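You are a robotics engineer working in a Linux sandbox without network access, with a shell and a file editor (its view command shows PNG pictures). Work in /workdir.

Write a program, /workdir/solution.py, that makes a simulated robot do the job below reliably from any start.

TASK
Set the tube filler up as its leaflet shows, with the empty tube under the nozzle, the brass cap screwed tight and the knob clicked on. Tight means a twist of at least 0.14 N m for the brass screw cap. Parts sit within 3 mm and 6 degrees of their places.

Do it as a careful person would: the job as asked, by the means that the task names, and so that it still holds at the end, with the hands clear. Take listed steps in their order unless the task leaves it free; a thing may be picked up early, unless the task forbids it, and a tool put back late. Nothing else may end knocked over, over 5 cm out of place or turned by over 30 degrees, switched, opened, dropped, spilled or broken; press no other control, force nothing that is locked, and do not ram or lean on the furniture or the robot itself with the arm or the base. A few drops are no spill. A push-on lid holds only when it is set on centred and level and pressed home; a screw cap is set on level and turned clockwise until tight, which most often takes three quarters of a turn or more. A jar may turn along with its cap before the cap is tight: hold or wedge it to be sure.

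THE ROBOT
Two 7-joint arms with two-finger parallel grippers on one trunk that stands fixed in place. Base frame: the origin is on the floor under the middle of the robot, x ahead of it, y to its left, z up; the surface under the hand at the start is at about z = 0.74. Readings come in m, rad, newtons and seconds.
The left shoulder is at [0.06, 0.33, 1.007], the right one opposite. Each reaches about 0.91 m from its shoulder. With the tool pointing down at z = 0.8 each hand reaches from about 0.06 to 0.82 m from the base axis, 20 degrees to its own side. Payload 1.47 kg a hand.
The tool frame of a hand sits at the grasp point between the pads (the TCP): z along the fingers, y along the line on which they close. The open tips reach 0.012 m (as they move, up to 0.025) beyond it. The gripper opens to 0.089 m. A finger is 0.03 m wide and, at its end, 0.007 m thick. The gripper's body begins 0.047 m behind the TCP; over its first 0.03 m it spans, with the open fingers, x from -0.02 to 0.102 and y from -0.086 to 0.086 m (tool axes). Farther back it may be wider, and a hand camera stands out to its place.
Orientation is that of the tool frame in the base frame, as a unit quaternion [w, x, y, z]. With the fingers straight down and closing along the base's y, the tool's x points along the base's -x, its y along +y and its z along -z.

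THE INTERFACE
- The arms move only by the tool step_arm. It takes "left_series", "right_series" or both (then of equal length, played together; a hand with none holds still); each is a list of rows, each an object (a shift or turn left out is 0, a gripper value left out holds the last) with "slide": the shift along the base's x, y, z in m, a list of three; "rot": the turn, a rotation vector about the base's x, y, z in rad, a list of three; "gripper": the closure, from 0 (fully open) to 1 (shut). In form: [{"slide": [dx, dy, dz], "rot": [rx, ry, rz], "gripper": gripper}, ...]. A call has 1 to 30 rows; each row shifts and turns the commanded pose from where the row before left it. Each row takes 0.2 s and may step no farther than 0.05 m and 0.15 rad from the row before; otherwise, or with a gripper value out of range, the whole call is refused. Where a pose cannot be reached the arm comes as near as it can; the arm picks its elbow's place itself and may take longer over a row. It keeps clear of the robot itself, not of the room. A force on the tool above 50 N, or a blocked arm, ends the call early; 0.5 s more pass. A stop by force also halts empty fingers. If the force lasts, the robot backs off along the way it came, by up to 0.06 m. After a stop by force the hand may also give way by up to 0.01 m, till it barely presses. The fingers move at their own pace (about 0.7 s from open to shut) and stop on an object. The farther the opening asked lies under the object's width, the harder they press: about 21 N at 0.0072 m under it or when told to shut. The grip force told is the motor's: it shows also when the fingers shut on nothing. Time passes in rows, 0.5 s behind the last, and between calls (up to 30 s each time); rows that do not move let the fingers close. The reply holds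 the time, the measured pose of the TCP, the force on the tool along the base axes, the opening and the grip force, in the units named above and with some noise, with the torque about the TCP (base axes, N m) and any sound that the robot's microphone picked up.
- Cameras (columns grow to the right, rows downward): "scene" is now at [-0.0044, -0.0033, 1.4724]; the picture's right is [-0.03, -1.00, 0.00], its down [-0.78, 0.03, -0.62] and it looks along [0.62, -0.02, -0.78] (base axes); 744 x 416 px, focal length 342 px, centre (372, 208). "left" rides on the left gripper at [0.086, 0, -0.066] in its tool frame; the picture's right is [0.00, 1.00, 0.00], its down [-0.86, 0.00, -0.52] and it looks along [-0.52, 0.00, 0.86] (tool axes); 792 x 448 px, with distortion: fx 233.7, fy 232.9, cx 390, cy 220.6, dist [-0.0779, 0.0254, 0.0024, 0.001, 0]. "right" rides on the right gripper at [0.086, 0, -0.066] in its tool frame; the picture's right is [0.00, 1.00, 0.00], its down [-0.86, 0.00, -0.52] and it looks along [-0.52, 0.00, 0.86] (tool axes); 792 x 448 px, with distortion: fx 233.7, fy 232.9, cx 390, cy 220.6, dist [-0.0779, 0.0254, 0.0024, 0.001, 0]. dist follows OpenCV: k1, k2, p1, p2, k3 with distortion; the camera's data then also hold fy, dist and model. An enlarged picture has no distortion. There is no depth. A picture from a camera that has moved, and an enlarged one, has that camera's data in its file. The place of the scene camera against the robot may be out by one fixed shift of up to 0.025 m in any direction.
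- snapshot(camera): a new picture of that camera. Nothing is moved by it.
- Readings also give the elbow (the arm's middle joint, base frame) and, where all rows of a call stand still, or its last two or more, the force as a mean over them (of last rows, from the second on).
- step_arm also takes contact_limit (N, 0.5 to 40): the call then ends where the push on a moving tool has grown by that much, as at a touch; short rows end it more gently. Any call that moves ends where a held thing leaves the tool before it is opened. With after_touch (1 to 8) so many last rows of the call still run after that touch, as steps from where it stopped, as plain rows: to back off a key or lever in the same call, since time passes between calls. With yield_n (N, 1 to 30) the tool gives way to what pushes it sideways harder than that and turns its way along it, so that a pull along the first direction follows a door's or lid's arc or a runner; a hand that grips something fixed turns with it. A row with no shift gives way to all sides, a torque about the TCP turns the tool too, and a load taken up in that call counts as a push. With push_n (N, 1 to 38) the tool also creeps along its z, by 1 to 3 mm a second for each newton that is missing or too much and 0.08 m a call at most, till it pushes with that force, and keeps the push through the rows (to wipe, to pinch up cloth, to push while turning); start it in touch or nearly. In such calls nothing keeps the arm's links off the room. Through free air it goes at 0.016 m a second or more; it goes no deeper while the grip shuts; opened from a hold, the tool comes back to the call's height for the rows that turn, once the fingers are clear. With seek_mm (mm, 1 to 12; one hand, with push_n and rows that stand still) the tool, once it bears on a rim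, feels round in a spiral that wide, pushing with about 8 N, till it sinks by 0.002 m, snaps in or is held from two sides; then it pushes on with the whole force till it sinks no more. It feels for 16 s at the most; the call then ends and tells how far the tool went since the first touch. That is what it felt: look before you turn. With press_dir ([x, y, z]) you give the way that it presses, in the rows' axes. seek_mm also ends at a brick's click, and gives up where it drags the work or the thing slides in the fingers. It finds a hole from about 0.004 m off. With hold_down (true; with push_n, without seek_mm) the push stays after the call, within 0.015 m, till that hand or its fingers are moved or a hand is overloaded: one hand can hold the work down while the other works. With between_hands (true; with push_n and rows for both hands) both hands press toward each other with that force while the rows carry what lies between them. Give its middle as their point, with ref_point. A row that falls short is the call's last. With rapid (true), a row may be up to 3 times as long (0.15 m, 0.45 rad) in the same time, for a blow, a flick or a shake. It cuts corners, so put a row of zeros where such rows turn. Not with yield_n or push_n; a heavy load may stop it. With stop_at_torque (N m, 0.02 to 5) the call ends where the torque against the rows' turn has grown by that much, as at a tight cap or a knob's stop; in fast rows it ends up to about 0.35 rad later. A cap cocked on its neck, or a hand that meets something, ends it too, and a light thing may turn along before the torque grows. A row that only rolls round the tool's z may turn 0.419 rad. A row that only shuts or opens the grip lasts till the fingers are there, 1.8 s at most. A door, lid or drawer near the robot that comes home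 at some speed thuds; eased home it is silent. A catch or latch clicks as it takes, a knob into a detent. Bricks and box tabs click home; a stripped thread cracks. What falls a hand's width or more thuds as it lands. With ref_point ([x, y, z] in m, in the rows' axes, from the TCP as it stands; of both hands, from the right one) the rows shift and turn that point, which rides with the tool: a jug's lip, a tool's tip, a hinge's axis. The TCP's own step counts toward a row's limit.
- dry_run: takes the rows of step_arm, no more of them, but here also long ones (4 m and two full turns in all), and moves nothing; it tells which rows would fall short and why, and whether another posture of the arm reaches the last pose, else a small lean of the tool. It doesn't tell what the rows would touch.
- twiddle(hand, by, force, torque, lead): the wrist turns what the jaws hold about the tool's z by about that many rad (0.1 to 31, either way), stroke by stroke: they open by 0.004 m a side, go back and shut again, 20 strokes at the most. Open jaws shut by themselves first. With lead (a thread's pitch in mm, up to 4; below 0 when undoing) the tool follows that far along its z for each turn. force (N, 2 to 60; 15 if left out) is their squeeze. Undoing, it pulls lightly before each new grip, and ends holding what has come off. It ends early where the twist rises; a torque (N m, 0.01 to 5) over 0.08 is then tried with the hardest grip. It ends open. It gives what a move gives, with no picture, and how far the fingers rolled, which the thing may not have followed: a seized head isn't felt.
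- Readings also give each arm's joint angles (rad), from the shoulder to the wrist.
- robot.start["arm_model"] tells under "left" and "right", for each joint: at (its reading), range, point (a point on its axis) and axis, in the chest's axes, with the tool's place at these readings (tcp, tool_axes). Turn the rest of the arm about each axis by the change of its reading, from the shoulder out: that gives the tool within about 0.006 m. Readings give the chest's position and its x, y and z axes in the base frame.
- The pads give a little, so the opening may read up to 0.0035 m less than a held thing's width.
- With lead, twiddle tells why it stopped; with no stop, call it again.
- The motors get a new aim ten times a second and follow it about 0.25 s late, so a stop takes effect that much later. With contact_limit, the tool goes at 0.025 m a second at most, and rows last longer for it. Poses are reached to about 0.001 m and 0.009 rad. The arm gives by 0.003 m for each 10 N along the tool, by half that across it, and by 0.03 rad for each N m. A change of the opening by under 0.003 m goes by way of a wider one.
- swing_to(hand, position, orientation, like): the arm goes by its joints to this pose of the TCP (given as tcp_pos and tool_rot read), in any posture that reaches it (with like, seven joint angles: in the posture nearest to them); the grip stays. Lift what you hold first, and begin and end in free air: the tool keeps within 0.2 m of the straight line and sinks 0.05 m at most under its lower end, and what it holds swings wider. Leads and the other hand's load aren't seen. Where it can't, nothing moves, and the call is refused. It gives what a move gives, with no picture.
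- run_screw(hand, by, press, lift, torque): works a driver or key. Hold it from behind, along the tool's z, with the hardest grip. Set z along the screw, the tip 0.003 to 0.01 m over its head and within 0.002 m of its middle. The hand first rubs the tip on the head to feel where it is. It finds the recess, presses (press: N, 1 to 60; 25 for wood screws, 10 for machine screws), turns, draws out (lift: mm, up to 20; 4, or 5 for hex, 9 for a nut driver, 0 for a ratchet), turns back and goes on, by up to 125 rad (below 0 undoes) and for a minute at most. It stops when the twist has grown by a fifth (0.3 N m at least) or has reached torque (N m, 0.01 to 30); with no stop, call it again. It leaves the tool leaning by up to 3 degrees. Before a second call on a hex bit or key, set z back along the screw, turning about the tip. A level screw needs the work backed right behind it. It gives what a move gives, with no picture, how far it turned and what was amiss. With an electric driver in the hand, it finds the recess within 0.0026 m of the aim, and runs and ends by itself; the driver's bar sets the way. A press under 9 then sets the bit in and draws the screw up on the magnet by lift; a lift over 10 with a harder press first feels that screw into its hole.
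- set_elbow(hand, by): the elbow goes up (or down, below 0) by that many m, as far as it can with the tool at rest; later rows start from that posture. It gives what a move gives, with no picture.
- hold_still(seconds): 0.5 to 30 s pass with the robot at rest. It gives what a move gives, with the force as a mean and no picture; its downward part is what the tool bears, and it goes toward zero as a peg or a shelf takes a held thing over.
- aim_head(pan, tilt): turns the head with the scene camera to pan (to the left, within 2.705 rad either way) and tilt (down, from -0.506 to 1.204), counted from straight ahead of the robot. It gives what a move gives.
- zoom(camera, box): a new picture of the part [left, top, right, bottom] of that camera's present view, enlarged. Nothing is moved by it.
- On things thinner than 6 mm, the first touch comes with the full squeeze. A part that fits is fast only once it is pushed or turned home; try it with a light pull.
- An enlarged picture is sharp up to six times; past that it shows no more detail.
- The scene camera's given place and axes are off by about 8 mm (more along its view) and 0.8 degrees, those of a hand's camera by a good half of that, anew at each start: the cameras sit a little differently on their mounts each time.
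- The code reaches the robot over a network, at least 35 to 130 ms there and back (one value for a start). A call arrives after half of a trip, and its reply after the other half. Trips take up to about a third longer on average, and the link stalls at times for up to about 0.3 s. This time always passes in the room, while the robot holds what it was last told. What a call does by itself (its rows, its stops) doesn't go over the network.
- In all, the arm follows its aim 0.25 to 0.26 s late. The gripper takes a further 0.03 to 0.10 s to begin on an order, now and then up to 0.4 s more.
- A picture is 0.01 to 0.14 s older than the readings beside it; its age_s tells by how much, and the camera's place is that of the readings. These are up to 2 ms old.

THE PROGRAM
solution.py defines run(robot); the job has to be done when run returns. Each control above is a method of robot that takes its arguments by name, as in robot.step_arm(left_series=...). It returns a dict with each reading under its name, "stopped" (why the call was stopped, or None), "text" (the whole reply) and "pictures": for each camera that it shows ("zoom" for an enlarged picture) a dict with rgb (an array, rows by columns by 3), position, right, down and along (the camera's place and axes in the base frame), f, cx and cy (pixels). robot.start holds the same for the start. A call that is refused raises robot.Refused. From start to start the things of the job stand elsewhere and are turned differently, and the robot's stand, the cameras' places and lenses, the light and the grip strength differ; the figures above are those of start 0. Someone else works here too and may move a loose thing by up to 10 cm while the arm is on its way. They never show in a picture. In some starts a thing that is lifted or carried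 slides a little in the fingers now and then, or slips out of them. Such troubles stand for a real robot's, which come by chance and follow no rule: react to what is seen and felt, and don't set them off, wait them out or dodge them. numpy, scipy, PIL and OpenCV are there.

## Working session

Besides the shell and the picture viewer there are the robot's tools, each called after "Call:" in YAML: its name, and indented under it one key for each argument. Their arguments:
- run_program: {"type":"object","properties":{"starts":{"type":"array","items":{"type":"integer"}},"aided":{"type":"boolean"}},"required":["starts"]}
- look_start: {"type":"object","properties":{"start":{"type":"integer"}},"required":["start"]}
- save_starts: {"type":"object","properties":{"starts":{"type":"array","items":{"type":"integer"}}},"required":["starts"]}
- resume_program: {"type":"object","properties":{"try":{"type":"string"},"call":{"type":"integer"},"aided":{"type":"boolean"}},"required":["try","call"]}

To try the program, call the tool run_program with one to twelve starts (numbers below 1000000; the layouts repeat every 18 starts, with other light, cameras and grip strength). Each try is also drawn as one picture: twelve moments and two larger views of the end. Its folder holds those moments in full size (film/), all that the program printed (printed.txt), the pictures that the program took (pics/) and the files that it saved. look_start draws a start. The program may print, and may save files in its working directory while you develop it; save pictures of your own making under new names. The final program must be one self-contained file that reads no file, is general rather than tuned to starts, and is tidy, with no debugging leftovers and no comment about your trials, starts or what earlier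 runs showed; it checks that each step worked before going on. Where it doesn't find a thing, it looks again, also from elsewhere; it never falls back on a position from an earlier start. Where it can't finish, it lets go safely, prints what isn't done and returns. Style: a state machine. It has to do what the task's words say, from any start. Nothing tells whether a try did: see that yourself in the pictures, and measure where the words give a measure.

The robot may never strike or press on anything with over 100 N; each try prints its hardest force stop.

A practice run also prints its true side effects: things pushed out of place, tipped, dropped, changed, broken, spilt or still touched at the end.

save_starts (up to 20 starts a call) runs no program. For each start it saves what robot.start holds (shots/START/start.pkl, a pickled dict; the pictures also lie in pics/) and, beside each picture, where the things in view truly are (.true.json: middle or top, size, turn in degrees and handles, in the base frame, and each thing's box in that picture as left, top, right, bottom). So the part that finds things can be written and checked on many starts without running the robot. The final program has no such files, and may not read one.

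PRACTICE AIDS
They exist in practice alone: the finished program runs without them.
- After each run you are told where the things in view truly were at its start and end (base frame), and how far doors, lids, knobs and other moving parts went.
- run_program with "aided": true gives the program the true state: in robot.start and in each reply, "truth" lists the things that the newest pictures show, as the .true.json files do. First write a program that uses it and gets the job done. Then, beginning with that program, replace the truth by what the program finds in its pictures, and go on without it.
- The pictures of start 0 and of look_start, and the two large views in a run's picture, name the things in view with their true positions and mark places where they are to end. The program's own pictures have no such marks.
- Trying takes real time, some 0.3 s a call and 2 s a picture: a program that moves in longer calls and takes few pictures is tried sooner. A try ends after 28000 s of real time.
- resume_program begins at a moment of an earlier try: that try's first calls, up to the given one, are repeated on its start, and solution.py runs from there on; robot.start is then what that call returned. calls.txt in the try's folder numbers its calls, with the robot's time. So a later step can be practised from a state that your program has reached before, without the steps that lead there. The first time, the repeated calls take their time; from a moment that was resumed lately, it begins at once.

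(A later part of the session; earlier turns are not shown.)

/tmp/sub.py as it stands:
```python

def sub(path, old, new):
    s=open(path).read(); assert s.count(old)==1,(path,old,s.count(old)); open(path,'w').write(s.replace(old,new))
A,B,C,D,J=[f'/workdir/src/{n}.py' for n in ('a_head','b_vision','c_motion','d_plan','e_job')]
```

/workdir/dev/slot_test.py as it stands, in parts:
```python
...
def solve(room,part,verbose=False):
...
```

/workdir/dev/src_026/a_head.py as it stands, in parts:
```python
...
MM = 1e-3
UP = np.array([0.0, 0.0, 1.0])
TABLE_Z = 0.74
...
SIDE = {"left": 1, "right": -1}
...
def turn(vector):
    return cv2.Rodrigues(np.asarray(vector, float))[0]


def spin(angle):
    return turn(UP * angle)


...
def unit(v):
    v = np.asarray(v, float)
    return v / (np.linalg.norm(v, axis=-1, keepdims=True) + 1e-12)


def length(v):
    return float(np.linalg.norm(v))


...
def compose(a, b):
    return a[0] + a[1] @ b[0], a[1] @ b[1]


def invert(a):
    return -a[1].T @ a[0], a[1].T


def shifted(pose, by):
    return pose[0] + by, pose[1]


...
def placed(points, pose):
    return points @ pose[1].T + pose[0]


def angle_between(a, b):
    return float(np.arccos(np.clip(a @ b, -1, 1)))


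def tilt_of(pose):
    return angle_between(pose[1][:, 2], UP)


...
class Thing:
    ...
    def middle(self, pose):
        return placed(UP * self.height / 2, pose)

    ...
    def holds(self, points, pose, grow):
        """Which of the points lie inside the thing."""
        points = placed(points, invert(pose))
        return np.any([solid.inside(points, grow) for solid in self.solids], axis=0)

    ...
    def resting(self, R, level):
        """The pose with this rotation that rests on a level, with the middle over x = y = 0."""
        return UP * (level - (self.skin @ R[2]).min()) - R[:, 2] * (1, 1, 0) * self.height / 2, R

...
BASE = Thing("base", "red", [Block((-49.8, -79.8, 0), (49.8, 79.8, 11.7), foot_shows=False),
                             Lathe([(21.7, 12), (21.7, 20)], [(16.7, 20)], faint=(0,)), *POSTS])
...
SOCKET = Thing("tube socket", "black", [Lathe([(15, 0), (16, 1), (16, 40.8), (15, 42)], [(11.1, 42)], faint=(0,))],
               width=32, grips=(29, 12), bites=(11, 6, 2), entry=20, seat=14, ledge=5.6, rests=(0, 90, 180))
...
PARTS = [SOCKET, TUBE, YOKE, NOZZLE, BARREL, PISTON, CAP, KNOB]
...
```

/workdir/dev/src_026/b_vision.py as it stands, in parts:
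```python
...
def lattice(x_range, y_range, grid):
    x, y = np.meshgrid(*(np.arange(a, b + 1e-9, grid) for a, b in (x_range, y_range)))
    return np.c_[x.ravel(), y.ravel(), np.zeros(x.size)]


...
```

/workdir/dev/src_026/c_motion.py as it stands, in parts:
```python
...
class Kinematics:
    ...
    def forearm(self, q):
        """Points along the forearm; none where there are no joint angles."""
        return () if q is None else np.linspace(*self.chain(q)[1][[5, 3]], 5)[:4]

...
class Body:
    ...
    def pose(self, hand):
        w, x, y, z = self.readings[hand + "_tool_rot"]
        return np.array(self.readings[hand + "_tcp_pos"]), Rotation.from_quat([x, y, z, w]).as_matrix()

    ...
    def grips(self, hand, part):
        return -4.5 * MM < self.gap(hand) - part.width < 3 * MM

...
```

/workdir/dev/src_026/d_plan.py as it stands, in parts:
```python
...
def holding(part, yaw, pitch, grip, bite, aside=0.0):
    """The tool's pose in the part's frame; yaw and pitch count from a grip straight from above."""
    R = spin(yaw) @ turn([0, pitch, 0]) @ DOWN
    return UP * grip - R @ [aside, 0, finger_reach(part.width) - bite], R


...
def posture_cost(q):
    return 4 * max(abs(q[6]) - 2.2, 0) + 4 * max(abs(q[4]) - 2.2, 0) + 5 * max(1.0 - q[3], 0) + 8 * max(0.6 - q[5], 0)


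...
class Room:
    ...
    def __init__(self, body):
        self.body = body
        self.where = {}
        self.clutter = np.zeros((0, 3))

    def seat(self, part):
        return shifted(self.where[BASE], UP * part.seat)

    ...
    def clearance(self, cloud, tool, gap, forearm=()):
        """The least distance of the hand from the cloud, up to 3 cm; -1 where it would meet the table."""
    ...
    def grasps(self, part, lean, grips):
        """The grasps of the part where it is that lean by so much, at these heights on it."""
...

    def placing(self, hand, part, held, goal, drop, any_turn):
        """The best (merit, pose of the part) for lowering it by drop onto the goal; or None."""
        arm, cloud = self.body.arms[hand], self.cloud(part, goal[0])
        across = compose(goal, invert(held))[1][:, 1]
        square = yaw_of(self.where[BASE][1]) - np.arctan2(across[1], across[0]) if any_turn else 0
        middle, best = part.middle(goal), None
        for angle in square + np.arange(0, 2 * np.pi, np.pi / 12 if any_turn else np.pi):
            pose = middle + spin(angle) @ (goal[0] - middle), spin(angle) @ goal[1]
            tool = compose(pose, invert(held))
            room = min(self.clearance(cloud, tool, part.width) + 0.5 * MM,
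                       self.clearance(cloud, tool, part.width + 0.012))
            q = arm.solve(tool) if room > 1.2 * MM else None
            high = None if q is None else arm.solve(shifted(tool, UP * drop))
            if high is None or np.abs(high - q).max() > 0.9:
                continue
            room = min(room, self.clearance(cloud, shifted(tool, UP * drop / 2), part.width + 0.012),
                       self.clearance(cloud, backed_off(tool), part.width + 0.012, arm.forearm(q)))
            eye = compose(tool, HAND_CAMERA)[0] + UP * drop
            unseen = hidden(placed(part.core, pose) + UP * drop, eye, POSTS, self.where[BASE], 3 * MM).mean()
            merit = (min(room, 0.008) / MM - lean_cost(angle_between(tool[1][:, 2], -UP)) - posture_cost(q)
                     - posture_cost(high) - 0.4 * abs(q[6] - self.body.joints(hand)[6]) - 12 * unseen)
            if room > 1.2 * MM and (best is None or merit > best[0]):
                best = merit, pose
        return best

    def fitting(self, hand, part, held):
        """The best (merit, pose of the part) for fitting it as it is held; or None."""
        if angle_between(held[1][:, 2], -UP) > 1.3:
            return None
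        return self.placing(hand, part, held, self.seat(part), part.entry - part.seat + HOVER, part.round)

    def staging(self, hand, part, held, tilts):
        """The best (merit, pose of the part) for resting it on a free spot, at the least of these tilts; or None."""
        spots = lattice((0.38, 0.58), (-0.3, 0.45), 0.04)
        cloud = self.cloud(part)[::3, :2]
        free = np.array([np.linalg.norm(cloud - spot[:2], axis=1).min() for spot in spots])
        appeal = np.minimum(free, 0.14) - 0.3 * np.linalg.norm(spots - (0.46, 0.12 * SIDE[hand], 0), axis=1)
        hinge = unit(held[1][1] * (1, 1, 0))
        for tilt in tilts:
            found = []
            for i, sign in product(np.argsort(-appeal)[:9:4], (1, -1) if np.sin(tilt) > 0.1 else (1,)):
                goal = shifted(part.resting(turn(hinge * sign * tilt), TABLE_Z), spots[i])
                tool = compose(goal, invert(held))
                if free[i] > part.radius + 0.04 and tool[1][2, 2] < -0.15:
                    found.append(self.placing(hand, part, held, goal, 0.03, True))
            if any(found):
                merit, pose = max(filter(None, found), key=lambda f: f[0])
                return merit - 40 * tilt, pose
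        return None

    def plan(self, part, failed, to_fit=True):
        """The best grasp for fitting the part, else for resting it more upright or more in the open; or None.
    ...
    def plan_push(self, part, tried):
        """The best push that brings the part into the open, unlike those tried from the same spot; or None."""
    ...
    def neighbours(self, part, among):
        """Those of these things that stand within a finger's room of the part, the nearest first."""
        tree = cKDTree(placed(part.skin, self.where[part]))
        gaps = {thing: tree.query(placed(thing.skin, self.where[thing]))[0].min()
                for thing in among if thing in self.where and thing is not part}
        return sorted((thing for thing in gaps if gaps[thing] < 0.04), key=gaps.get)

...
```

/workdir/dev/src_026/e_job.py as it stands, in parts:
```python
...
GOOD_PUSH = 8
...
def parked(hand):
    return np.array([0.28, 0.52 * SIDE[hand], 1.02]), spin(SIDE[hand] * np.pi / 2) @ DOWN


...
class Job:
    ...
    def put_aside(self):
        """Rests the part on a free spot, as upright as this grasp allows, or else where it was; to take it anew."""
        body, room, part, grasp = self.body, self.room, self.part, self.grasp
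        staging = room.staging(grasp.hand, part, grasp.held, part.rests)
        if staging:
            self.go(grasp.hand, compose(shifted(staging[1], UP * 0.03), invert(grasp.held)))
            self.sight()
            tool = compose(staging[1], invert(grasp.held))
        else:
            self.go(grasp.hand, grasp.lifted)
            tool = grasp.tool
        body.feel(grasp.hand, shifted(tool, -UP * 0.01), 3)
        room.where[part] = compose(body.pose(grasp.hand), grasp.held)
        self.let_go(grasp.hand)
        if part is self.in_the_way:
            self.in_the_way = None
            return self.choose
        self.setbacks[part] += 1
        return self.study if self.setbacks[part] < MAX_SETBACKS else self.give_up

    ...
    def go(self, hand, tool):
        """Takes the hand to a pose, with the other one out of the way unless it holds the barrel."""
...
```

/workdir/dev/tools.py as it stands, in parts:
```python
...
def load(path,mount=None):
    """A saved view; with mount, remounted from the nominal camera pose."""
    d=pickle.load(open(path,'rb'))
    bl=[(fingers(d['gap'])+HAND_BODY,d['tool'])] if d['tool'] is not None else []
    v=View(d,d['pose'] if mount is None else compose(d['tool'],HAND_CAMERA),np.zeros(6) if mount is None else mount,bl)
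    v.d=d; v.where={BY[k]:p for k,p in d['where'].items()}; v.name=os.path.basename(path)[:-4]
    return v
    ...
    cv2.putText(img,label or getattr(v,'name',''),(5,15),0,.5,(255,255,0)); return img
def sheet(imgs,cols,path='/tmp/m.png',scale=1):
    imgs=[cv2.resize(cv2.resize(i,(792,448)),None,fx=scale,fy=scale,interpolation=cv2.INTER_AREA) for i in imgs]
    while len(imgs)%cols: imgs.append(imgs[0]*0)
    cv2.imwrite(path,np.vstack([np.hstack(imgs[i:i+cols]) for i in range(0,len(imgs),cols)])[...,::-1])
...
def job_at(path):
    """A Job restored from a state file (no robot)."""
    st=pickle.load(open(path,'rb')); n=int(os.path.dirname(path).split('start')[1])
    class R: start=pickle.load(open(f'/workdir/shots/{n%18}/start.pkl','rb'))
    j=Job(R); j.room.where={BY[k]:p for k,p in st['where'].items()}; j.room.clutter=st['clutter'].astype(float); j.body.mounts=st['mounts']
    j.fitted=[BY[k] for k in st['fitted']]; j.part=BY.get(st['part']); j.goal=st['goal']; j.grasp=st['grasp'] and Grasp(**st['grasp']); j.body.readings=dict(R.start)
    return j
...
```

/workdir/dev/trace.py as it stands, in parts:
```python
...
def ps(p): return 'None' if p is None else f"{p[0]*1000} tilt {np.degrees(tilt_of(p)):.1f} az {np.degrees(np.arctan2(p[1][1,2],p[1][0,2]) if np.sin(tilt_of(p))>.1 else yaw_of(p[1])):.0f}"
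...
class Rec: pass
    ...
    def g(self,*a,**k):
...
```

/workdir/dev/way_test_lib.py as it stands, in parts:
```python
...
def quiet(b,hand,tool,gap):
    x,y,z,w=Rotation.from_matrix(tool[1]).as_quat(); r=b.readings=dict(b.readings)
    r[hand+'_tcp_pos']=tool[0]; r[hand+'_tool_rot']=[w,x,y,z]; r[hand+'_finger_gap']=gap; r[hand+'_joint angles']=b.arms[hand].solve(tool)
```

```bash
cd /workdir && grep -v '^      #' runs/026_start36/log.txt | cut -c1-230 | sed -n '1,60p'; ls runs/026_start36/state_* | head -40
```

```text
== find_base None #0 t=0.0 cpu=0
   locate v000 {'rack': [488.0, 243.0, 740.0, 0.74], 'socket': [680.0, 167.0, 740.0, 0.87], 'tube': [487.0, 275.0, 744.0, 0.25], 'yoke': [584.0, 252.0, 752.0, 0.82], 'nozzle': [639.0, 106.0, 740.0, 0.75], 'barrel': [733.0, -59.0, 
== calibrate None #6 t=7.7 cpu=14
   calibrated left [533.87  50.03 740.  ] tilt 0.0 az -1 [ 1.39 -2.89 -0.19  2.8   1.65 -0.68]
   calibrated right [534.05  49.99 740.  ] tilt 0.0 az -0 [ 4.35  1.42  0.08 -3.34  4.62  7.24]
   locate v007 {'rack': [486.0, 222.0, 740.0, 0.75], 'socket': [678.0, 146.0, 740.0, 0.88], 'tube': [485.0, 254.0, 744.0, 0.26], 'yoke': [582.0, 231.0, 752.0, 0.82], 'nozzle': [637.0, 85.0, 740.0, 0.75], 'barrel': [730.0, -80.0, 7
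== choose None #36 t=97.1 cpu=41
== survey tube socket #36 t=97.1 cpu=41
== examine tube socket #37 t=97.1 cpu=41
   confirm v009 0.84 [676.68 143.32 740.  ] tilt 0.0 az 0 believed [677.65 146.19 740.  ] tilt 0.0 az 0
== take tube socket #42 t=118.3 cpu=42
   reached tube socket left kind () lean 0.00 yaw -2.09 merit 14.4 [676.49 143.26 740.  ] tilt 0.0 az 0 0.75 held [ 0.   0.  42.7]
   DROP tube socket [596.76  76.51 825.92] tilt 1.6 az -10 6
== recover tube socket #51 t=134.6 cpu=42
== choose tube socket #55 t=144.6 cpu=42
== survey tube socket #55 t=144.6 cpu=42
== look_for tube socket #56 t=144.6 cpu=42
   changes [array([668.,  36.,   0.]), array([649., 131.,   0.])]
   matches v012 [('[658.84  42.49 756.  ] tilt 90.0 az -10', 0.92), ('[700.04  35.19 756.  ] tilt 90.0 az 170', 0.82), ('[700.01  36.19 756.  ] tilt 90.0 az 172', 0.81)]
== study tube socket #57 t=144.6 cpu=44
   recognise ['v013', 'v014'] [0.64, 0.7] [656.15  41.93 756.  ] tilt 90.0 az -10 believed [658.84  42.49 756.  ] tilt 90.0 az -10
== plan_grasp tube socket #67 t=166.3 cpu=51
== take tube socket #67 t=166.3 cpu=77
   reached tube socket right kind ('right', np.float64(-1.72), np.float64(0.029), np.float64(0.011), 0, 0) lean 0.15 yaw -0.18 merit 20.3 [656.37  42.11 756.  ] tilt 90.0 az -10 0.86 held [28.67  0.    9.37]
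== carry tube socket #82 t=233.6 cpu=78
== put_aside tube socket #82 t=233.6 cpu=78
   sight v016 0.84 held [28.69  0.24  9.6 ] slid [-0.64  0.16  0.  ] pose [ 495.11 -160.17  785.51] tilt 90.0 az -76 stack [0. 0. 0.]
== study tube socket #90 t=246.3 cpu=78
   recognise ['v017', 'v018'] [0.74, 0.8] [ 491.91 -159.46  756.  ] tilt 90.0 az -76 believed [ 495.13 -158.95  755.84] tilt 89.9 az -75
== plan_grasp tube socket #102 t=269.0 cpu=79
== take tube socket #102 t=269.0 cpu=105
   reached tube socket right kind ('right', np.float64(-1.57), np.float64(0.029), np.float64(0.011), 0, 0) lean 0.00 yaw -1.32 merit 24.4 [ 492.24 -159.88  756.  ] tilt 90.0 az -75 0.92 held [29.   0.  13.7]
== carry tube socket #112 t=313.7 cpu=105
== put_aside tube socket #112 t=313.7 cpu=105
   sight v020 0.91 held [29.    0.12 13.74] slid [ 0.39  0.24 -0.2 ] pose [ 494.21 -159.92  786.03] tilt 90.2 az -75 stack [0. 0. 0.]
== study tube socket #118 t=322.2 cpu=106
   recognise ['v021', 'v022'] [0.85, 0.71] [ 495.22 -159.2   756.  ] tilt 90.0 az -75 believed [ 494.81 -159.73  755.86] tilt 90.1 az -75
== plan_grasp tube socket #129 t=337.6 cpu=106
== take tube socket #129 t=337.6 cpu=132
   reached tube socket right kind ('right', np.float64(-1.57), np.float64(0.029), np.float64(0.011), 0, 0) lean 0.00 yaw -1.31 merit 24.4 [ 495.67 -159.35  756.  ] tilt 90.0 az -75 0.94 held [29.   0.  13.7]
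== carry tube socket #139 t=384.7 cpu=133
== put_aside tube socket #139 t=384.7 cpu=133
   sight v024 0.86 held [28.89  0.22 14.21] slid [ 0.3   0.09 -0.13] pose [ 494.42 -158.79  785.9 ] tilt 90.5 az -76 stack [0. 0. 0.]
== study tube socket #145 t=393.1 cpu=133
   recognise ['v025', 'v026'] [0.88, 0.69] [ 494.04 -159.83  756.  ] tilt 90.0 az -75 believed [ 494.01 -159.36  755.97] tilt 90.0 az -75
== plan_grasp tube socket #156 t=408.7 cpu=134
== take tube socket #156 t=408.7 cpu=164
   reached tube socket right kind ('right', np.float64(-1.57), np.float64(0.029), np.float64(0.011), 0, 0) lean 0.00 yaw -1.31 merit 24.4 [ 494.39 -159.55  756.  ] tilt 90.0 az -75 0.93 held [29.   0.  13.7]
== carry tube socket #167 t=460.2 cpu=164
== put_aside tube socket #167 t=460.2 cpu=164
   sight v028 0.88 held [28.63  0.3  13.83] slid [-0.39  0.24 -0.05] pose [ 495.1  -159.58  786.49] tilt 90.6 az -75 stack [0. 0. 0.]
== study tube socket #173 t=469.2 cpu=164
   recognise ['v029', 'v030'] [0.71, 0.81] [ 495.79 -159.26  756.  ] tilt 90.0 az -76 believed [ 495.59 -159.02  755.81] tilt 90.1 az -75
== plan_grasp tube socket #186 t=493.0 cpu=165
== take tube socket #186 t=493.0 cpu=195
   reached tube socket right kind ('right', np.float64(-1.57), np.float64(0.029), np.float64(0.011), 0, 0) lean 0.00 yaw -1.31 merit 24.4 [ 495.79 -159.12  756.  ] tilt 90.0 az -75 0.89 held [29.   0.  13.7]
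== carry tube socket #197 t=541.3 cpu=195
== put_aside tube socket #197 t=541.3 cpu=195
   sight v032 0.89 held [28.99  0.25 13.98] slid [-0.24  0.26  0.01] pose [ 494.49 -159.09  786.42] tilt 89.8 az -75 stack [0. 0. 0.]
== study tube socket #203 t=550.1 cpu=196
runs/026_start36/state_0000_find_base.pkl
runs/026_start36/state_0006_calibrate.pkl
runs/026_start36/state_0036_choose.pkl
runs/026_start36/state_0036_survey.pkl
runs/026_start36/state_0037_examine.pkl
runs/026_start36/state_0042_take.pkl
runs/026_start36/state_0051_recover.pkl
runs/026_start36/state_0055_choose.pkl
runs/026_start36/state_0055_survey.pkl
runs/026_start36/state_0056_look_for.pkl
runs/026_start36/state_0057_study.pkl
runs/026_start36/state_0067_plan_grasp.pkl
runs/026_start36/state_0067_take.pkl
runs/026_start36/state_0082_carry.pkl
runs/026_start36/state_0082_put_aside.pkl
runs/026_start36/state_0090_study.pkl
runs/026_start36/state_0102_plan_grasp.pkl
runs/026_start36/state_0102_take.pkl
runs/026_start36/state_0112_carry.pkl
runs/026_start36/state_0112_put_aside.pkl
runs/026_start36/state_0118_study.pkl
runs/026_start36/state_0129_plan_grasp.pkl
runs/026_start36/state_0129_take.pkl
runs/026_start36/state_0139_carry.pkl
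runs/026_start36/state_0139_put_aside.pkl
runs/026_start36/state_0145_study.pkl
runs/026_start36/state_0156_plan_grasp.pkl
runs/026_start36/state_0156_take.pkl
runs/026_start36/state_0167_carry.pkl
runs/026_start36/state_0167_put_aside.pkl
runs/026_start36/state_0173_study.pkl
runs/026_start36/state_0186_plan_grasp.pkl
runs/026_start36/state_0186_take.pkl
runs/026_start36/state_0197_carry.pkl
runs/026_start36/state_0197_put_aside.pkl
runs/026_start36/state_0203_study.pkl
runs/026_start36/state_0216_plan_grasp.pkl
runs/026_start36/state_0216_take.pkl
runs/026_start36/state_0227_carry.pkl
runs/026_start36/state_0227_put_aside.pkl
```

```bash
cd /workdir && export PYTHONPATH=$PYTHONPATH:/workdir && cat > /tmp/a1.py <<'EOF'
from dev.tools import *
j=job_at('runs/026_start36/state_0102_plan_grasp.pkl'); r=j.room
def wide(j,extra=()):
    r=j.room; img=np.full((700,1200,3),255,np.uint8); k=900
    def dots(P,col=None):
        for p in P[np.argsort(P[:,2])]:
            h=np.clip((p[2]-TABLE_Z)/.12,0,1); cv2.circle(img,(int(600-p[1]*k),int(700-(p[0]-.2)*k)),2,col or (int(200-200*h),)*2+(int(200-50*h),),-1)
    dots(r.clutter,(240,160,0)); 
    for t,p in r.where.items(): dots(placed(t.skin,p),(0,170,0) if t is j.part else None)
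    for x in np.arange(.2,1,.1): cv2.putText(img,'%.1f'%x,(0,int(700-(x-.2)*k)),0,.4,(0,0,0))
    for y in np.arange(-.6,.61,.1): cv2.putText(img,'%.1f'%y,(int(600-y*k),690),0,.4,(0,0,0))
    return img
im=wide(j); v=load(sorted(glob.glob('runs/026_start36/v008*.pkl'))[0])
cv2.imwrite('/tmp/m.png',np.vstack([im,cv2.resize(v.rgb,(1200,670))])[...,::-1])
for lean in (0.3,0.45,0.6,0.75,0.9,1.05,1.2):
    t=time.time(); G=list(r.grasps(SOCKET,lean,(SOCKET.grips[0],)))
    print(lean,len(G),[(g.hand,round(g.kind[1],2),round(g.kind[3]*1000),round(g.merit),bool(r.fitting(g.hand,SOCKET,g.held))) for g in sorted(G,key=lambda g:-g.merit)[:6]],round(time.time()-t,1))
EOF
python3 /tmp/a1.py
```

```text
0.3 33 [('right', np.float64(-1.27), 11, 18, False), ('right', np.float64(1.87), 11, 16, False), ('right', np.float64(-1.27), 6, 15, False), ('left', np.float64(1.87), 11, 15, False), ('right', np.float64(-1.27), 6, 14, False), ('right', np.float64(1.87), 6, 12, False)] 0.2
0.45 18 [('right', np.float64(-1.12), 11, 8, False), ('right', np.float64(2.02), 6, 7, False), ('right', np.float64(2.02), 11, 7, False), ('left', np.float64(2.02), 6, 7, False), ('right', np.float64(2.02), 2, 6, False), ('left', np.float64(2.02), 2, 5, False)] 0.2
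0.6 2 [('right', np.float64(2.17), 2, 0, False), ('left', np.float64(2.17), 2, -1, False)] 0.1
0.75 2 [('right', np.float64(2.32), 2, -7, False), ('left', np.float64(2.32), 2, -8, False)] 0.1
0.9 0 [] 0.1
1.05 0 [] 0.1
1.2 0 [] 0.1
```

View /tmp/m.png

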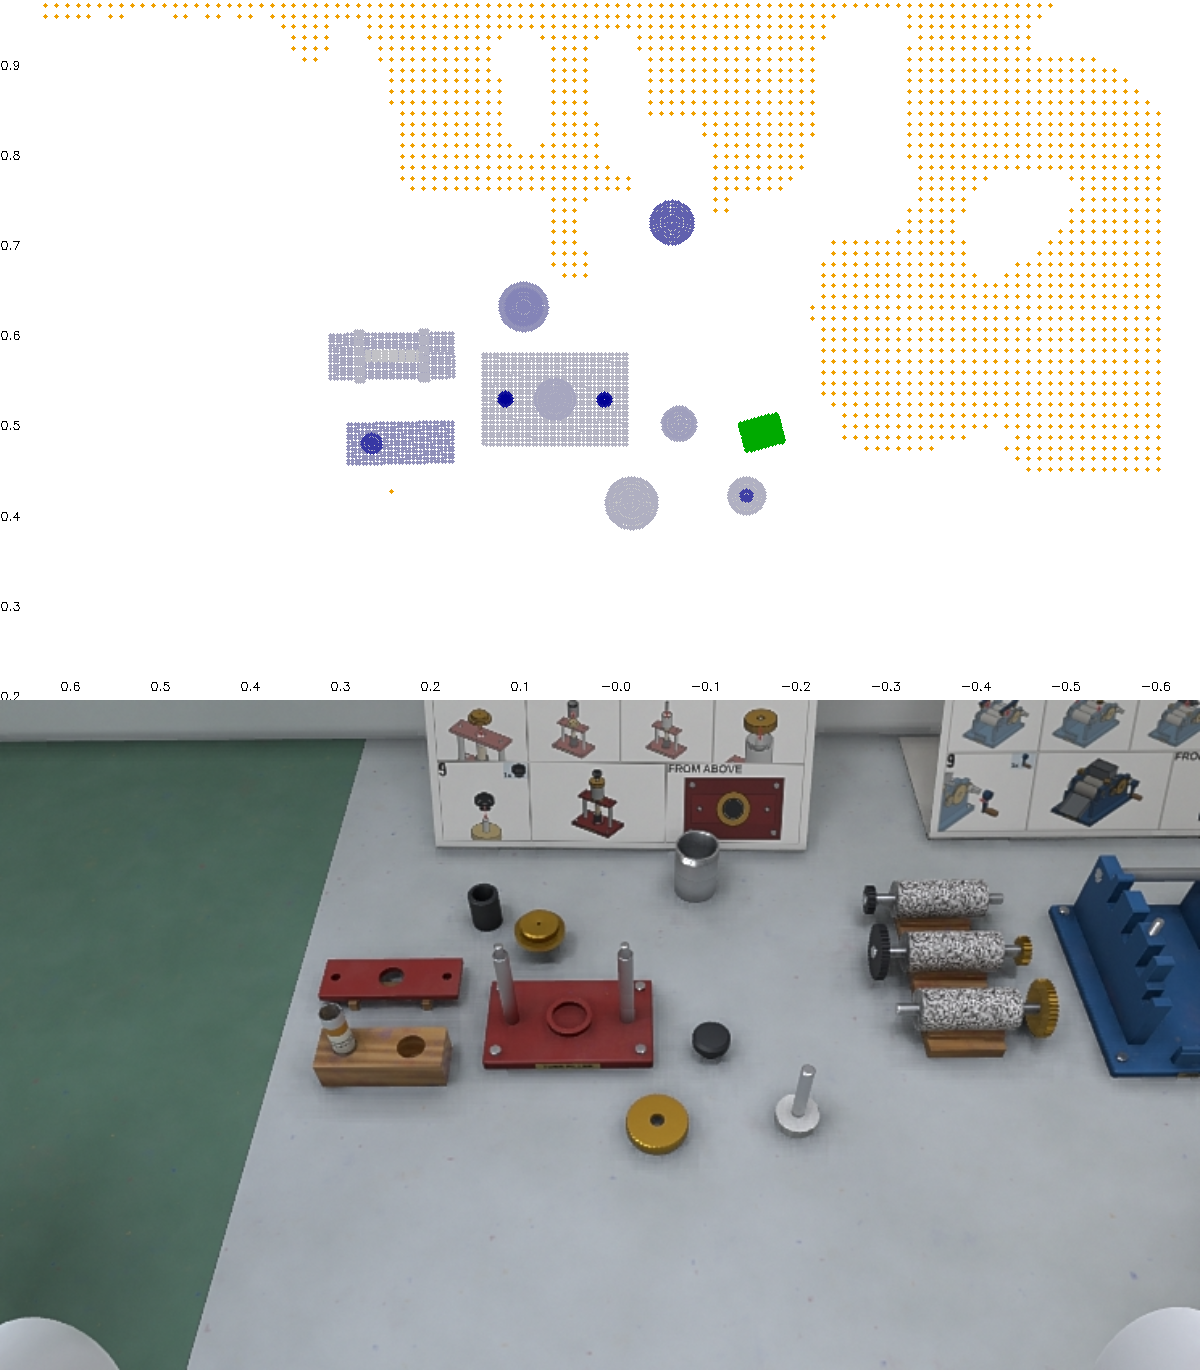

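```bash
cd /workdir && export PYTHONPATH=$PYTHONPATH:/workdir && cat > /tmp/e1.py <<'EOF'
exec(open('/tmp/sub.py').read())
sub(D,'''        self.clutter = np.zeros((0, 3))

''','''        self.clutter = np.zeros((0, 3))
        self.used_spots = []

''')
sub(D,'''    def placing(self, hand, part, held, goal, drop, any_turn):''','''    def prospect(self, part, pose, cloud):
        """For a lying part: how well a hand could come in low from beyond its top end, to turn it upright."""
        up, merits = pose[1][2], [0]
        tool = compose(pose, holding(part, np.arctan2(-up[1], -up[0]), 0.8 - tilt_of(pose), part.grips[0], -5 * MM))
        for arm in self.body.arms.values():
            q = arm.solve(tool)
            if q is not None:
                room = self.clearance(cloud, tool, part.width + 0.018, arm.forearm(q))
                merits.append(min(room, 0.025) / MM - posture_cost(q))
        return max(merits)

    def placing(self, hand, part, held, goal, drop, any_turn):''')
sub(D,'''            if room > 1.2 * MM and (best is None or merit > best[0]):''','''            if tilt_of(goal) > 1.2:
                merit += self.prospect(part, pose, cloud)
            if room > 1.2 * MM and (best is None or merit > best[0]):''')
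sub(D,'''    def staging(self, hand, part, held, tilts):
        """The best (merit, pose of the part) for resting it on a free spot, at the least of these tilts; or None."""
        spots = lattice((0.38, 0.58), (-0.3, 0.45), 0.04)
        cloud = self.cloud(part)[::3, :2]
        free = np.array([np.linalg.norm(cloud - spot[:2], axis=1).min() for spot in spots])
        appeal = np.minimum(free, 0.14) - 0.3 * np.linalg.norm(spots - (0.46, 0.12 * SIDE[hand], 0), axis=1)
        hinge = unit(held[1][1] * (1, 1, 0))
        for tilt in tilts:
            found = []
            for i, sign in product(np.argsort(-appeal)[:9:4], (1, -1) if np.sin(tilt) > 0.1 else (1,)):
                goal = shifted(part.resting(turn(hinge * sign * tilt), TABLE_Z), spots[i])
                tool = compose(goal, invert(held))
                if free[i] > part.radius + 0.04 and tool[1][2, 2] < -0.15:
                    found.append(self.placing(hand, part, held, goal, 0.03, True))
''','''    def free_spots(self, hand, part):
        """A few spots apart from each other where the part has room on the bench; new ones go before used ones."""
        spots, chosen = lattice((0.32, 0.62), (-0.36, 0.5), 0.03), []
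        free = cKDTree(self.cloud(part)[::3, :2]).query(spots[:, :2])[0]
        appeal = np.minimum(free, 0.13) - 0.2 * np.linalg.norm(spots - (0.46, 0.15 * SIDE[hand], 0), axis=1)
        for used in self.used_spots:
            appeal -= 0.04 * (np.linalg.norm(spots - used, axis=1) < 0.06)
        for i in np.argsort(-appeal):
            if free[i] > part.radius + 0.04 and all(length(spots[i] - spot) > 0.1 for spot in chosen):
                chosen.append(spots[i])
        return chosen[:4]

    def staging(self, hand, part, held, tilts):
        """The best (merit, pose of the part) for resting it on a free spot, at the least of these tilts; or None."""
        spots, hinge = self.free_spots(hand, part), unit(held[1][1] * (1, 1, 0))
        for tilt in tilts:
            found = []
            for spot, sign in product(spots, (1, -1) if np.sin(tilt) > 0.1 else (1,)):
                goal = shifted(part.resting(turn(hinge * sign * tilt), TABLE_Z), spot)
                if compose(goal, invert(held))[1][2, 2] < -0.15:
                    found.append(self.placing(hand, part, held, goal, 0.03, True))
''')
sub(J,'''        if staging:
            self.go(grasp.hand, compose(shifted(staging[1], UP * 0.03), invert(grasp.held)))
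''','''        if staging:
            room.used_spots.append(part.middle(staging[1]) * (1, 1, 0))
            self.go(grasp.hand, compose(shifted(staging[1], UP * 0.03), invert(grasp.held)))
''')
EOF
python3 /tmp/e1.py && cat dev/slot_test.py && cat dev/plan_test.py
```

```text
from dev.plan_test import *
from dev.way_test_lib import *
def free(room,part,pose):
    sk=placed(part.skin,pose)
    return not any(t.holds(sk,at,0).any() or part.holds(placed(t.skin,at),pose,0).any() for t,at in room.where.items() if t is not part)
def sample(name,seed):
    part=BY[name]; rng=np.random.default_rng([seed,PARTS.index(part)]); b,room=mkroom(seed%18)
    for p in PARTS[:PARTS.index(part)]: room.where[p]=room.seat(p)
    a,c=room.where[part][0],room.where[BASE][0]
    for h in SIDE: quiet(b,h,parked(h),.08)
    while True:
        tilt=rng.choice([t for t in part.rests if np.sin(t)>.1] or [0]); yaw=rng.uniform(0,2*np.pi)
        if rng.random()<.5: yaw=np.round(yaw/(np.pi/2))*np.pi/2+rng.normal(0,.03)
        xy=(a+(c-a)*rng.uniform(.1,1)+rng.normal(0,.045,3))*(1,1,0)
        pose=shifted(part.resting(spin(yaw)@turn([0,tilt,0]),TABLE_Z),xy)
        if not free(room,part,pose): continue
        d=spin(yaw+np.pi/2)[:,0]*.002
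        for k in range(int(rng.uniform(0,40))):
            if not free(room,part,shifted(pose,d)): break
            pose=shifted(pose,d)
        room.where[part]=pose; return b,room,part
def solve(room,part,verbose=False):
    tried=[]; steps=[]
    for k in range(4):
        g=room.plan(part,[])
        if g: return steps+['G%.0f'%g.merit],tried
        push=room.plan_push(part,tried)
        if not push or push.merit<GOOD_PUSH:
            n=next((p for p in room.neighbours(part,PARTS[PARTS.index(part)+1:]) if room.plan(p,[],to_fit=False)),None)
            if n: del room.where[n]; steps.append('aside '+n.name[-4:]); continue
        if not push: return steps+['STUCK'],tried
        tried.append(push); steps.append('%s%.0f/%.0fmm'%('roll' if getattr(push,'rolls',0) else 'push',push.merit,length(push.shift)*1000)); room.where[part]=shifted(room.where[part],push.shift)
    return steps+['FAIL'],tried
if __name__=='__main__':
    name=sys.argv[1]
    for seed in (range(int(sys.argv[2]),int(sys.argv[3])) if len(sys.argv)==4 else map(int,sys.argv[3:])):
        b,room,part=sample(name,seed); p=room.where[part]; rel=(part.middle(p)-room.where[BASE][0])*1000; t=time.time()
        steps,_=solve(room,part); print(name[-6:],seed,rel[:2].round(),'az',ps(p).split('az')[1],steps,'t%.0f'%(time.time()-t),flush=True)
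from dev.tools import *
def mkroom(s):
    st=pickle.load(open(f'shots/{s}/start.pkl','rb'))
    class R: start=st
    b=Body(R); room=Room(b); T=truth(s); I=np.eye(3)
    room.where[BASE]=(T['base']*[1,1,0]+UP*.74,I); room.where[RACK]=(T['rack']*[1,1,0]+UP*.74,I)
    for p in PARTS: room.where[p]=(T[p.name]*[1,1,0]+UP*(.74+.012*(p is YOKE)+.004*(p is TUBE)),I)
    room.where[BATTENS]=shifted(room.where[YOKE],-UP*YOKE_STAND)
    return b,room
if __name__=='__main__':
  for s in map(int,sys.argv[1:]):
    b,room=mkroom(s)
    try:
        d=pickle.load(open(f'runs/007_start{s}/survey.pkl','rb'))[0]; v=View(d,d['pose'],np.zeros(6))
        pb=search(v,BASE,BASE.stances(.74,[0]),WORK_AREA)[0][1]; m=np.zeros(6); m[:3]=(room.where[BASE][0]-pb[0])@v.R; v.remount(m)
        room.clutter=clutter(v,room.where)
    except FileNotFoundError: pass
    print('layout',s)
    for p in PARTS:
        t0=time.time()
        if p is KNOB:
            c=room.cap_grasps(); print('   cap',c and [(g.hand,round(g.merit,1),np.round(g.tool[1][:,2],2)) for g in c],round(time.time()-t0,1)); t0=time.time()
        g=room.plan(p,[])
        if g:
            f=room.fitting(g.hand,p,g.held)
            print('  ',p.name[-6:],np.round(room.where[p][0][:2],2),g.hand,'m %.1f'%g.merit,'pitch %.2f bite %.0f aside %.0f'%(g.kind[1],g.kind[2]*1e3,g.kind[3]*1e3),'spare %.0f'%((g.opening-p.width)*1e3),'fit',f and round(f[0],1),'t %.1f'%(time.time()-t0))
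        else: print('  ',p.name,'NONE',time.time()-t0)
        room.where[p]=room.seat(p)
```

```bash
cd /workdir && export PYTHONPATH=$PYTHONPATH:/workdir && cat > dev/chain_test.py <<'EOF'
"""Offline: from a random fallen pose, how many regrasps until the part can be fitted."""
from dev.slot_test import *
RUNS=sorted(glob.glob('runs/019_start*'))+['runs/026_start38','runs/026_start39','runs/026_start40']+['runs/026_start36']
def state_for(run,part):
    for f in sorted(glob.glob(run+'/state_*_examine.pkl')):
        if pickle.load(open(f,'rb'))['part']==part.name: return f
def sample2(name,seed):
    part=BY[name]; rng=np.random.default_rng([seed,PARTS.index(part),7]); f=None; k=seed
    while not f: f=state_for(RUNS[k%len(RUNS)],part); k+=1
    j=job_at(f); b,room=j.body,j.room
    a,c=room.where[part][0],room.where[BASE][0]
    for h in SIDE: quiet(b,h,parked(h),.08)
    while True:
        tilt=rng.choice([t for t in part.rests if t>.1] or [0]); yaw=rng.uniform(0,2*np.pi)
        xy=(a+(c-a)*rng.uniform(.1,1)+rng.normal(0,.06,3))*(1,1,0)
        pose=shifted(part.resting(spin(yaw)@turn([0,tilt,0]),TABLE_Z),xy)
        ok=lambda p: free(room,part,p) and not part.holds(room.clutter,p,.004).any() and p[0][0]<.78
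        if not ok(pose): continue
        d=spin(yaw+np.pi/2)[:,0]*.002
        for k in range(int(rng.uniform(0,40)) if np.sin(tilt)>.99 else 0):
            if not ok(shifted(pose,d)): break
            pose=shifted(pose,d)
        room.where[part]=pose; return j,room,part
def chain(room,part):
    steps=[]; tried=[]
    for k in range(8):
        g=room.plan(part,[])
        if g:
            steps.append('%s%.0f(l%.1f b%.0f)'%(g.hand[0],g.merit,angle_between(g.tool[1][:,2],-UP),g.kind[3]*1000))
            pose=room.where.pop(part)
            if room.fitting(g.hand,part,g.held): return steps+['FIT']
            s=room.staging(g.hand,part,g.held,part.rests)
            if s: room.used_spots.append(part.middle(s[1])*(1,1,0))
            room.where[part]=s[1] if s else pose; steps.append('->%.0f@%s'%(np.degrees(tilt_of(room.where[part])),(room.where[part][0][:2]*100).round().astype(int)))
            continue
        push=room.plan_push(part,tried)
        if not push or push.merit<GOOD_PUSH:
            n=next((p for p in room.neighbours(part,PARTS[PARTS.index(part)+1:]) if room.plan(p,[],to_fit=False)),None)
            if n: del room.where[n]; steps.append('aside '+n.name[-4:]); continue
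        if not push: return steps+['STUCK']
        tried.append(push); steps.append('push%.0f/%.0fmm'%(push.merit,length(push.shift)*1000)); room.where[part]=shifted(room.where[part],push.shift)
    return steps+['FAIL']
if __name__=='__main__':
    for name in sys.argv[1].split(','):
        name=next(p.name for p in PARTS if p.name.endswith(name))
        for seed in range(int(sys.argv[2]),int(sys.argv[3])):
            j,room,part=sample2(name,seed); p=room.where[part]; t=time.time()
            print(name[-6:],seed,(p[0][:2]*100).round(),'tilt',ps(p).split('tilt')[1],' '.join(chain(room,part)),'t%.0f'%(time.time()-t),flush=True)
EOF
(timeout 560 python3 dev/chain_test.py socket 0 14 > /tmp/c1.txt 2>&1 &) ; timeout 560 python3 dev/chain_test.py tube,piston 0 8 > /tmp/c2.txt 2>&1; sleep 5; cat /tmp/c1.txt /tmp/c2.txt
```

```text
socket 0 [64.  9.] tilt  90.0 az -158 r9(l0.0 b11) ->90@[30 19] r-2(l0.9 b6) FIT t37
socket 1 [70. 19.] tilt  180.0 az 55 l-10(l1.1 b2) ->90@[34 38] r3(l0.8 b6) FIT t38
socket 2 [45. 14.] tilt  90.0 az -144 l10(l0.6 b6) FIT t4
socket 3 [ 62. -12.] tilt  180.0 az 23 r20(l0.0 b11) ->180@[ 44 -12] l-11(l1.1 b2) ->90@[37 32] r4(l0.8 b6) FIT t64
socket 4 [59. 35.] tilt  180.0 az -49 l-3(l0.6 b2) ->90@[ 45 -10] r3(l0.8 b6) FIT t29
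socket 5 [ 60. -10.] tilt  90.0 az 97 r7(l0.3 b2) ->90@[30 19] r3(l0.9 b11) FIT t28
socket 6 [62.  1.] tilt  180.0 az -85 l-22(l1.0 b2) ->90@[34 41] r4(l0.8 b6) FIT t47
socket 7 [53. -2.] tilt  90.0 az -154 l2(l0.5 b2) FIT t3
socket 8 [40.  9.] tilt  180.0 az 145 r-12(l1.0 b2) ->90@[ 31 -13] r10(l0.6 b6) FIT t52
socket 9 [58. 15.] tilt  180.0 az -47 l17(l0.0 b11) ->180@[50 33] l6(l0.5 b2) ->90@[57 35] l10(l0.5 b6) FIT t51
socket 10 [67. -4.] tilt  180.0 az -13 r18(l0.0 b11) ->180@[ 44 -12] l-11(l1.0 b2) ->90@[40 32] r4(l0.8 b6) FIT t75
socket 11 [59. 24.] tilt  90.0 az -106 aside yoke l-6(l0.5 b2) ->90@[ 43 -14] l4(l0.8 b6) FIT t26
socket 12 [47. -5.] tilt  90.0 az -135 l-0(l0.8 b2) FIT t3
socket 13 [67. 14.] tilt  180.0 az -108 l-10(l1.0 b2) ->90@[52 41] l3(l0.8 b6) FIT t38
y tube 0 [47.  8.] tilt  90.0 az -146 l11(l0.0 b5) ->90@[56 36] l-5(l0.9 b5) FIT t55
y tube 1 [41. 13.] tilt  90.0 az 16 r19(l0.0 b5) ->90@[ 58 -19] l-2(l0.9 b5) FIT t120
y tube 2 [55. 15.] tilt  90.0 az -108 l-12(l0.6 b0) FIT t2
y tube 3 [42. 22.] tilt  90.0 az 3 l10(l0.5 b5) FIT t2
y tube 4 [46. 21.] tilt  90.0 az -34 r18(l0.0 b5) ->90@[44 -8] r-5(l0.9 b5) FIT t41
y tube 5 [45. -1.] tilt  90.0 az 111 r13(l0.0 b5) ->90@[ 50 -24] r-5(l0.9 b5) FIT t43
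y tube 6 [53. 25.] tilt  90.0 az -78 push22/100mm r2(l0.8 b5) FIT t14
y tube 7 [38. 21.] tilt  90.0 az 42 l-6(l0.9 b5) FIT t2
piston 0 [38. -2.] tilt  101.3 az 5 l17(l0.0 b5) ->101@[31  2] r19(l0.0 b5) ->101@[36  9] r19(l0.0 b5) ->101@[ 56 -15] r2(l0.5 b0) ->0@[32 15] l27(l0.0 b13) FIT t125
piston 1 [51. -4.] tilt  101.3 az -64 r11(l0.0 b5) ->101@[35  7] r19(l0.0 b5) ->101@[59 -9] r6(l0.5 b0) ->0@[32 15] l27(l0.0 b13) FIT t57
piston 2 [44. -2.] tilt  101.3 az -64 r-14(l1.1 b0) FIT t1
```

```bash
cd /workdir && export PYTHONPATH=$PYTHONPATH:/workdir && python3 - <<'EOF'
exec(open('/tmp/sub.py').read())
sub(D,"0.8 - tilt_of(pose), part.grips[0], -5 * MM))","0.8 - tilt_of(pose), part.grips[0], -0.01))")
EOF
(timeout 570 python3 dev/chain_test.py nozzle,cap,knob,barrel 0 4 > /tmp/c1.txt 2>&1 &) ; timeout 570 python3 dev/chain_test.py piston 0 12 > /tmp/c2.txt 2>&1; sleep 2; cat /tmp/c1.txt /tmp/c2.txt
```

```text
nozzle 0 [37. -4.] tilt  48.5 az -90 l15(l0.5 b10) FIT t17
nozzle 1 [61.  6.] tilt  90.0 az 93 l-3(l0.9 b5) FIT t5
nozzle 2 [71. -6.] tilt  180.0 az -135 push22/120mm r-5(l0.9 b2) ->90@[ 40 -29] r14(l0.6 b10) FIT t75
nozzle 3 [47.  9.] tilt  48.5 az -56 r11(l0.4 b10) FIT t9
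ew cap 0 [ 41. -16.] tilt  90.0 az 132 r9(l0.5 b5) FIT t11
ew cap 1 [31.  1.] tilt  90.0 az 103 l3(l0.8 b5) FIT t10
ew cap 2 [75.  3.] tilt  90.0 az -44 r7(l0.6 b5) FIT t2
ew cap 3 [70.  0.] tilt  90.0 az -153 r10(l0.4 b5) FIT t3
m knob 0 [64. -4.] tilt  59.7 az 92 l16(l0.5 b11) FIT t12
m knob 1 [55. -5.] tilt  90.0 az -12 r-2(l0.6 b5) FIT t2
m knob 2 [57. -1.] tilt  90.0 az -113 l-0(l0.6 b5) FIT t3
m knob 3 [ 64. -13.] tilt  59.7 az 42 r14(l0.2 b11) FIT t5
barrel 0 [ 50. -12.] tilt  90.0 az 23 l10(l0.4 b5) ->90@[37 39] l16(l0.6 b12) FIT t34
barrel 1 [63.  2.] tilt  90.0 az -61 r13(l0.6 b12) FIT t6
barrel 2 [ 69. -25.] tilt  90.0 az -128 r18(l0.3 b12) FIT t3
barrel 3 [ 63. -15.] tilt  180.0 az -166 r15(l0.5 b12) ->90@[39  0] r15(l0.6 b12) FIT t72
piston 0 [38. -2.] tilt  101.3 az 5 r15(l0.0 b5) ->101@[ 63 -17] l-18(l1.1 b0) FIT t18
piston 1 [51. -4.] tilt  101.3 az -64 r11(l0.0 b5) ->101@[ 53 -20] l-17(l1.0 b0) FIT t8
piston 2 [44. -2.] tilt  101.3 az -64 r-14(l1.1 b0) FIT t1
piston 3 [ 41. -17.] tilt  101.3 az -42 r18(l0.0 b5) ->101@[36  6] r-14(l1.0 b0) FIT t39
piston 4 [69. -0.] tilt  101.3 az 82 l19(l0.0 b5) ->101@[ 44 -16] r-14(l1.0 b0) FIT t31
piston 5 [61. -6.] tilt  101.3 az 28 l15(l0.1 b5) ->101@[60 40] l-22(l1.0 b0) FIT t22
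piston 6 [43. -7.] tilt  101.3 az -175 l19(l0.0 b5) ->101@[30 -6] l-14(l1.0 b0) FIT t34
piston 7 [ 58. -23.] tilt  101.3 az 80 r8(l0.2 b0) ->101@[ 48 -23] r-15(l1.1 b0) FIT t15
piston 8 [ 43. -11.] tilt  101.3 az 167 l19(l0.0 b5) ->101@[62 33] l-14(l1.0 b0) FIT t51
piston 9 [ 71. -14.] tilt  101.3 az -73 r19(l0.0 b5) ->101@[ 40 -22] l-19(l1.0 b0) FIT t25
piston 10 [ 47. -16.] tilt  101.3 az 122 r-14(l1.1 b0) FIT t1
piston 11 [67.  9.] tilt  101.3 az -64 l16(l0.0 b5) ->101@[43  1] l19(l0.0 b5) ->101@[43  7] r-14(l1.0 b0) FIT t65
```

```bash
cd /workdir && grep -v '^      #' runs/026_start35/log.txt | sed -n '/DROP empty tube/,$p' | cut -c1-250 | head -60
```

```text
   DROP empty tube [488.39 253.32 812.  ] tilt 0.0 az 0 2
== recover empty tube #109 t=249.0 cpu=48
== choose empty tube #112 t=256.9 cpu=48
== survey empty tube #112 t=256.9 cpu=48
== look_for empty tube #113 t=256.9 cpu=48
   changes [array([474.,   3.,   0.])]
   matches v022 [('[495.44 256.57 750.  ] tilt 90.0 az 29', 0.31), ('[551.59 -24.57 762.  ] tilt 90.0 az 18', 0.28), ('[632.85   1.36 762.  ] tilt 90.0 az -163', 0.26)]
== study empty tube #114 t=256.9 cpu=51
   recognise ['v023', 'v024'] None None believed [495.44 256.57 750.  ] tilt 90.0 az 29
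== look_for empty tube #129 t=285.4 cpu=91
== study empty tube #129 t=285.4 cpu=91
   recognise ['v025', 'v026'] None None believed [551.59 -24.57 762.  ] tilt 90.0 az 18
== look_for empty tube #144 t=350.2 cpu=143
== study empty tube #144 t=350.2 cpu=143
   recognise ['v027', 'v028'] None None believed [474.16   3.25 740.  ] tilt 0.0 az 0
== look_for empty tube #157 t=410.6 cpu=180
   matches v029 []
   matches v030 []
   matches v031 []
   matches v032 []
   matches v033 []
   matches v034 []
   matches v035 []
   matches v036 [('[183.98 121.77 740.  ] tilt 0.0 az 0', 0.4)]
== study empty tube #204 t=623.7 cpu=258
   recognise ['v037', 'v038'] None None believed [183.98 121.77 740.  ] tilt 0.0 az 0
== look_for empty tube #212 t=644.4 cpu=288
   matches v039 []
   matches v040 []
   matches v041 []
   matches v042 []
   matches v043 []
   matches v044 []
   matches v045 []
   matches v046 [('[183.73 500.99 740.  ] tilt 0.0 az 0', 0.38)]
== study empty tube #258 t=831.5 cpu=343
   recognise ['v047', 'v048'] None None believed [183.73 500.99 740.  ] tilt 0.0 az 0
== look_for empty tube #265 t=850.1 cpu=382
   matches v049 [('[ 640.85 -565.82  750.  ] tilt 90.0 az -90', 0.49), ('[ 640.58 -647.83  750.  ] tilt 90.0 az 90', 0.47)]
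== study empty tube #271 t=893.4 cpu=390
   recognise ['v050'] [0.41] [ 662.79 -642.03  812.9 ] tilt 130.6 az 80 believed [ 640.85 -565.82  750.  ] tilt 90.0 az -90
== plan_grasp empty tube #277 t=913.9 cpu=400
== make_room empty tube #277 t=913.9 cpu=416
   push None
!! TROUBLE there is no way to get at the empty tube
== recover empty tube #277 t=913.9 cpu=443
== choose empty tube #282 t=956.4 cpu=443
== survey empty tube #282 t=956.4 cpu=443
== study empty tube #283 t=956.4 cpu=443
   recognise ['v052', 'v053'] None None believed [ 662.79 -642.03  812.9 ] tilt 130.6 az 80
== look_for empty tube #292 t=974.7 cpu=473
   changes []
   matches v054 [('[489.84 271.75 750.  ] tilt 90.0 az 15', 0.39), ('[632.72   1.48 762.  ] tilt 90.0 az -163', 0.27)]
== study empty tube #297 t=1016.9 cpu=476
   recognise ['v055', 'v056'] None None believed [489.84 271.75 750.  ] tilt 90.0 az 15
== look_for empty tube #312 t=1046.9 cpu=526
== study empty tube #312 t=1046.9 cpu=526
   recognise ['v057', 'v058'] None None believed [632.72   1.48 762.  ] tilt 90.0 az -163
== look_for empty tube #325 t=1109.4 cpu=566
   matches v059 []
```

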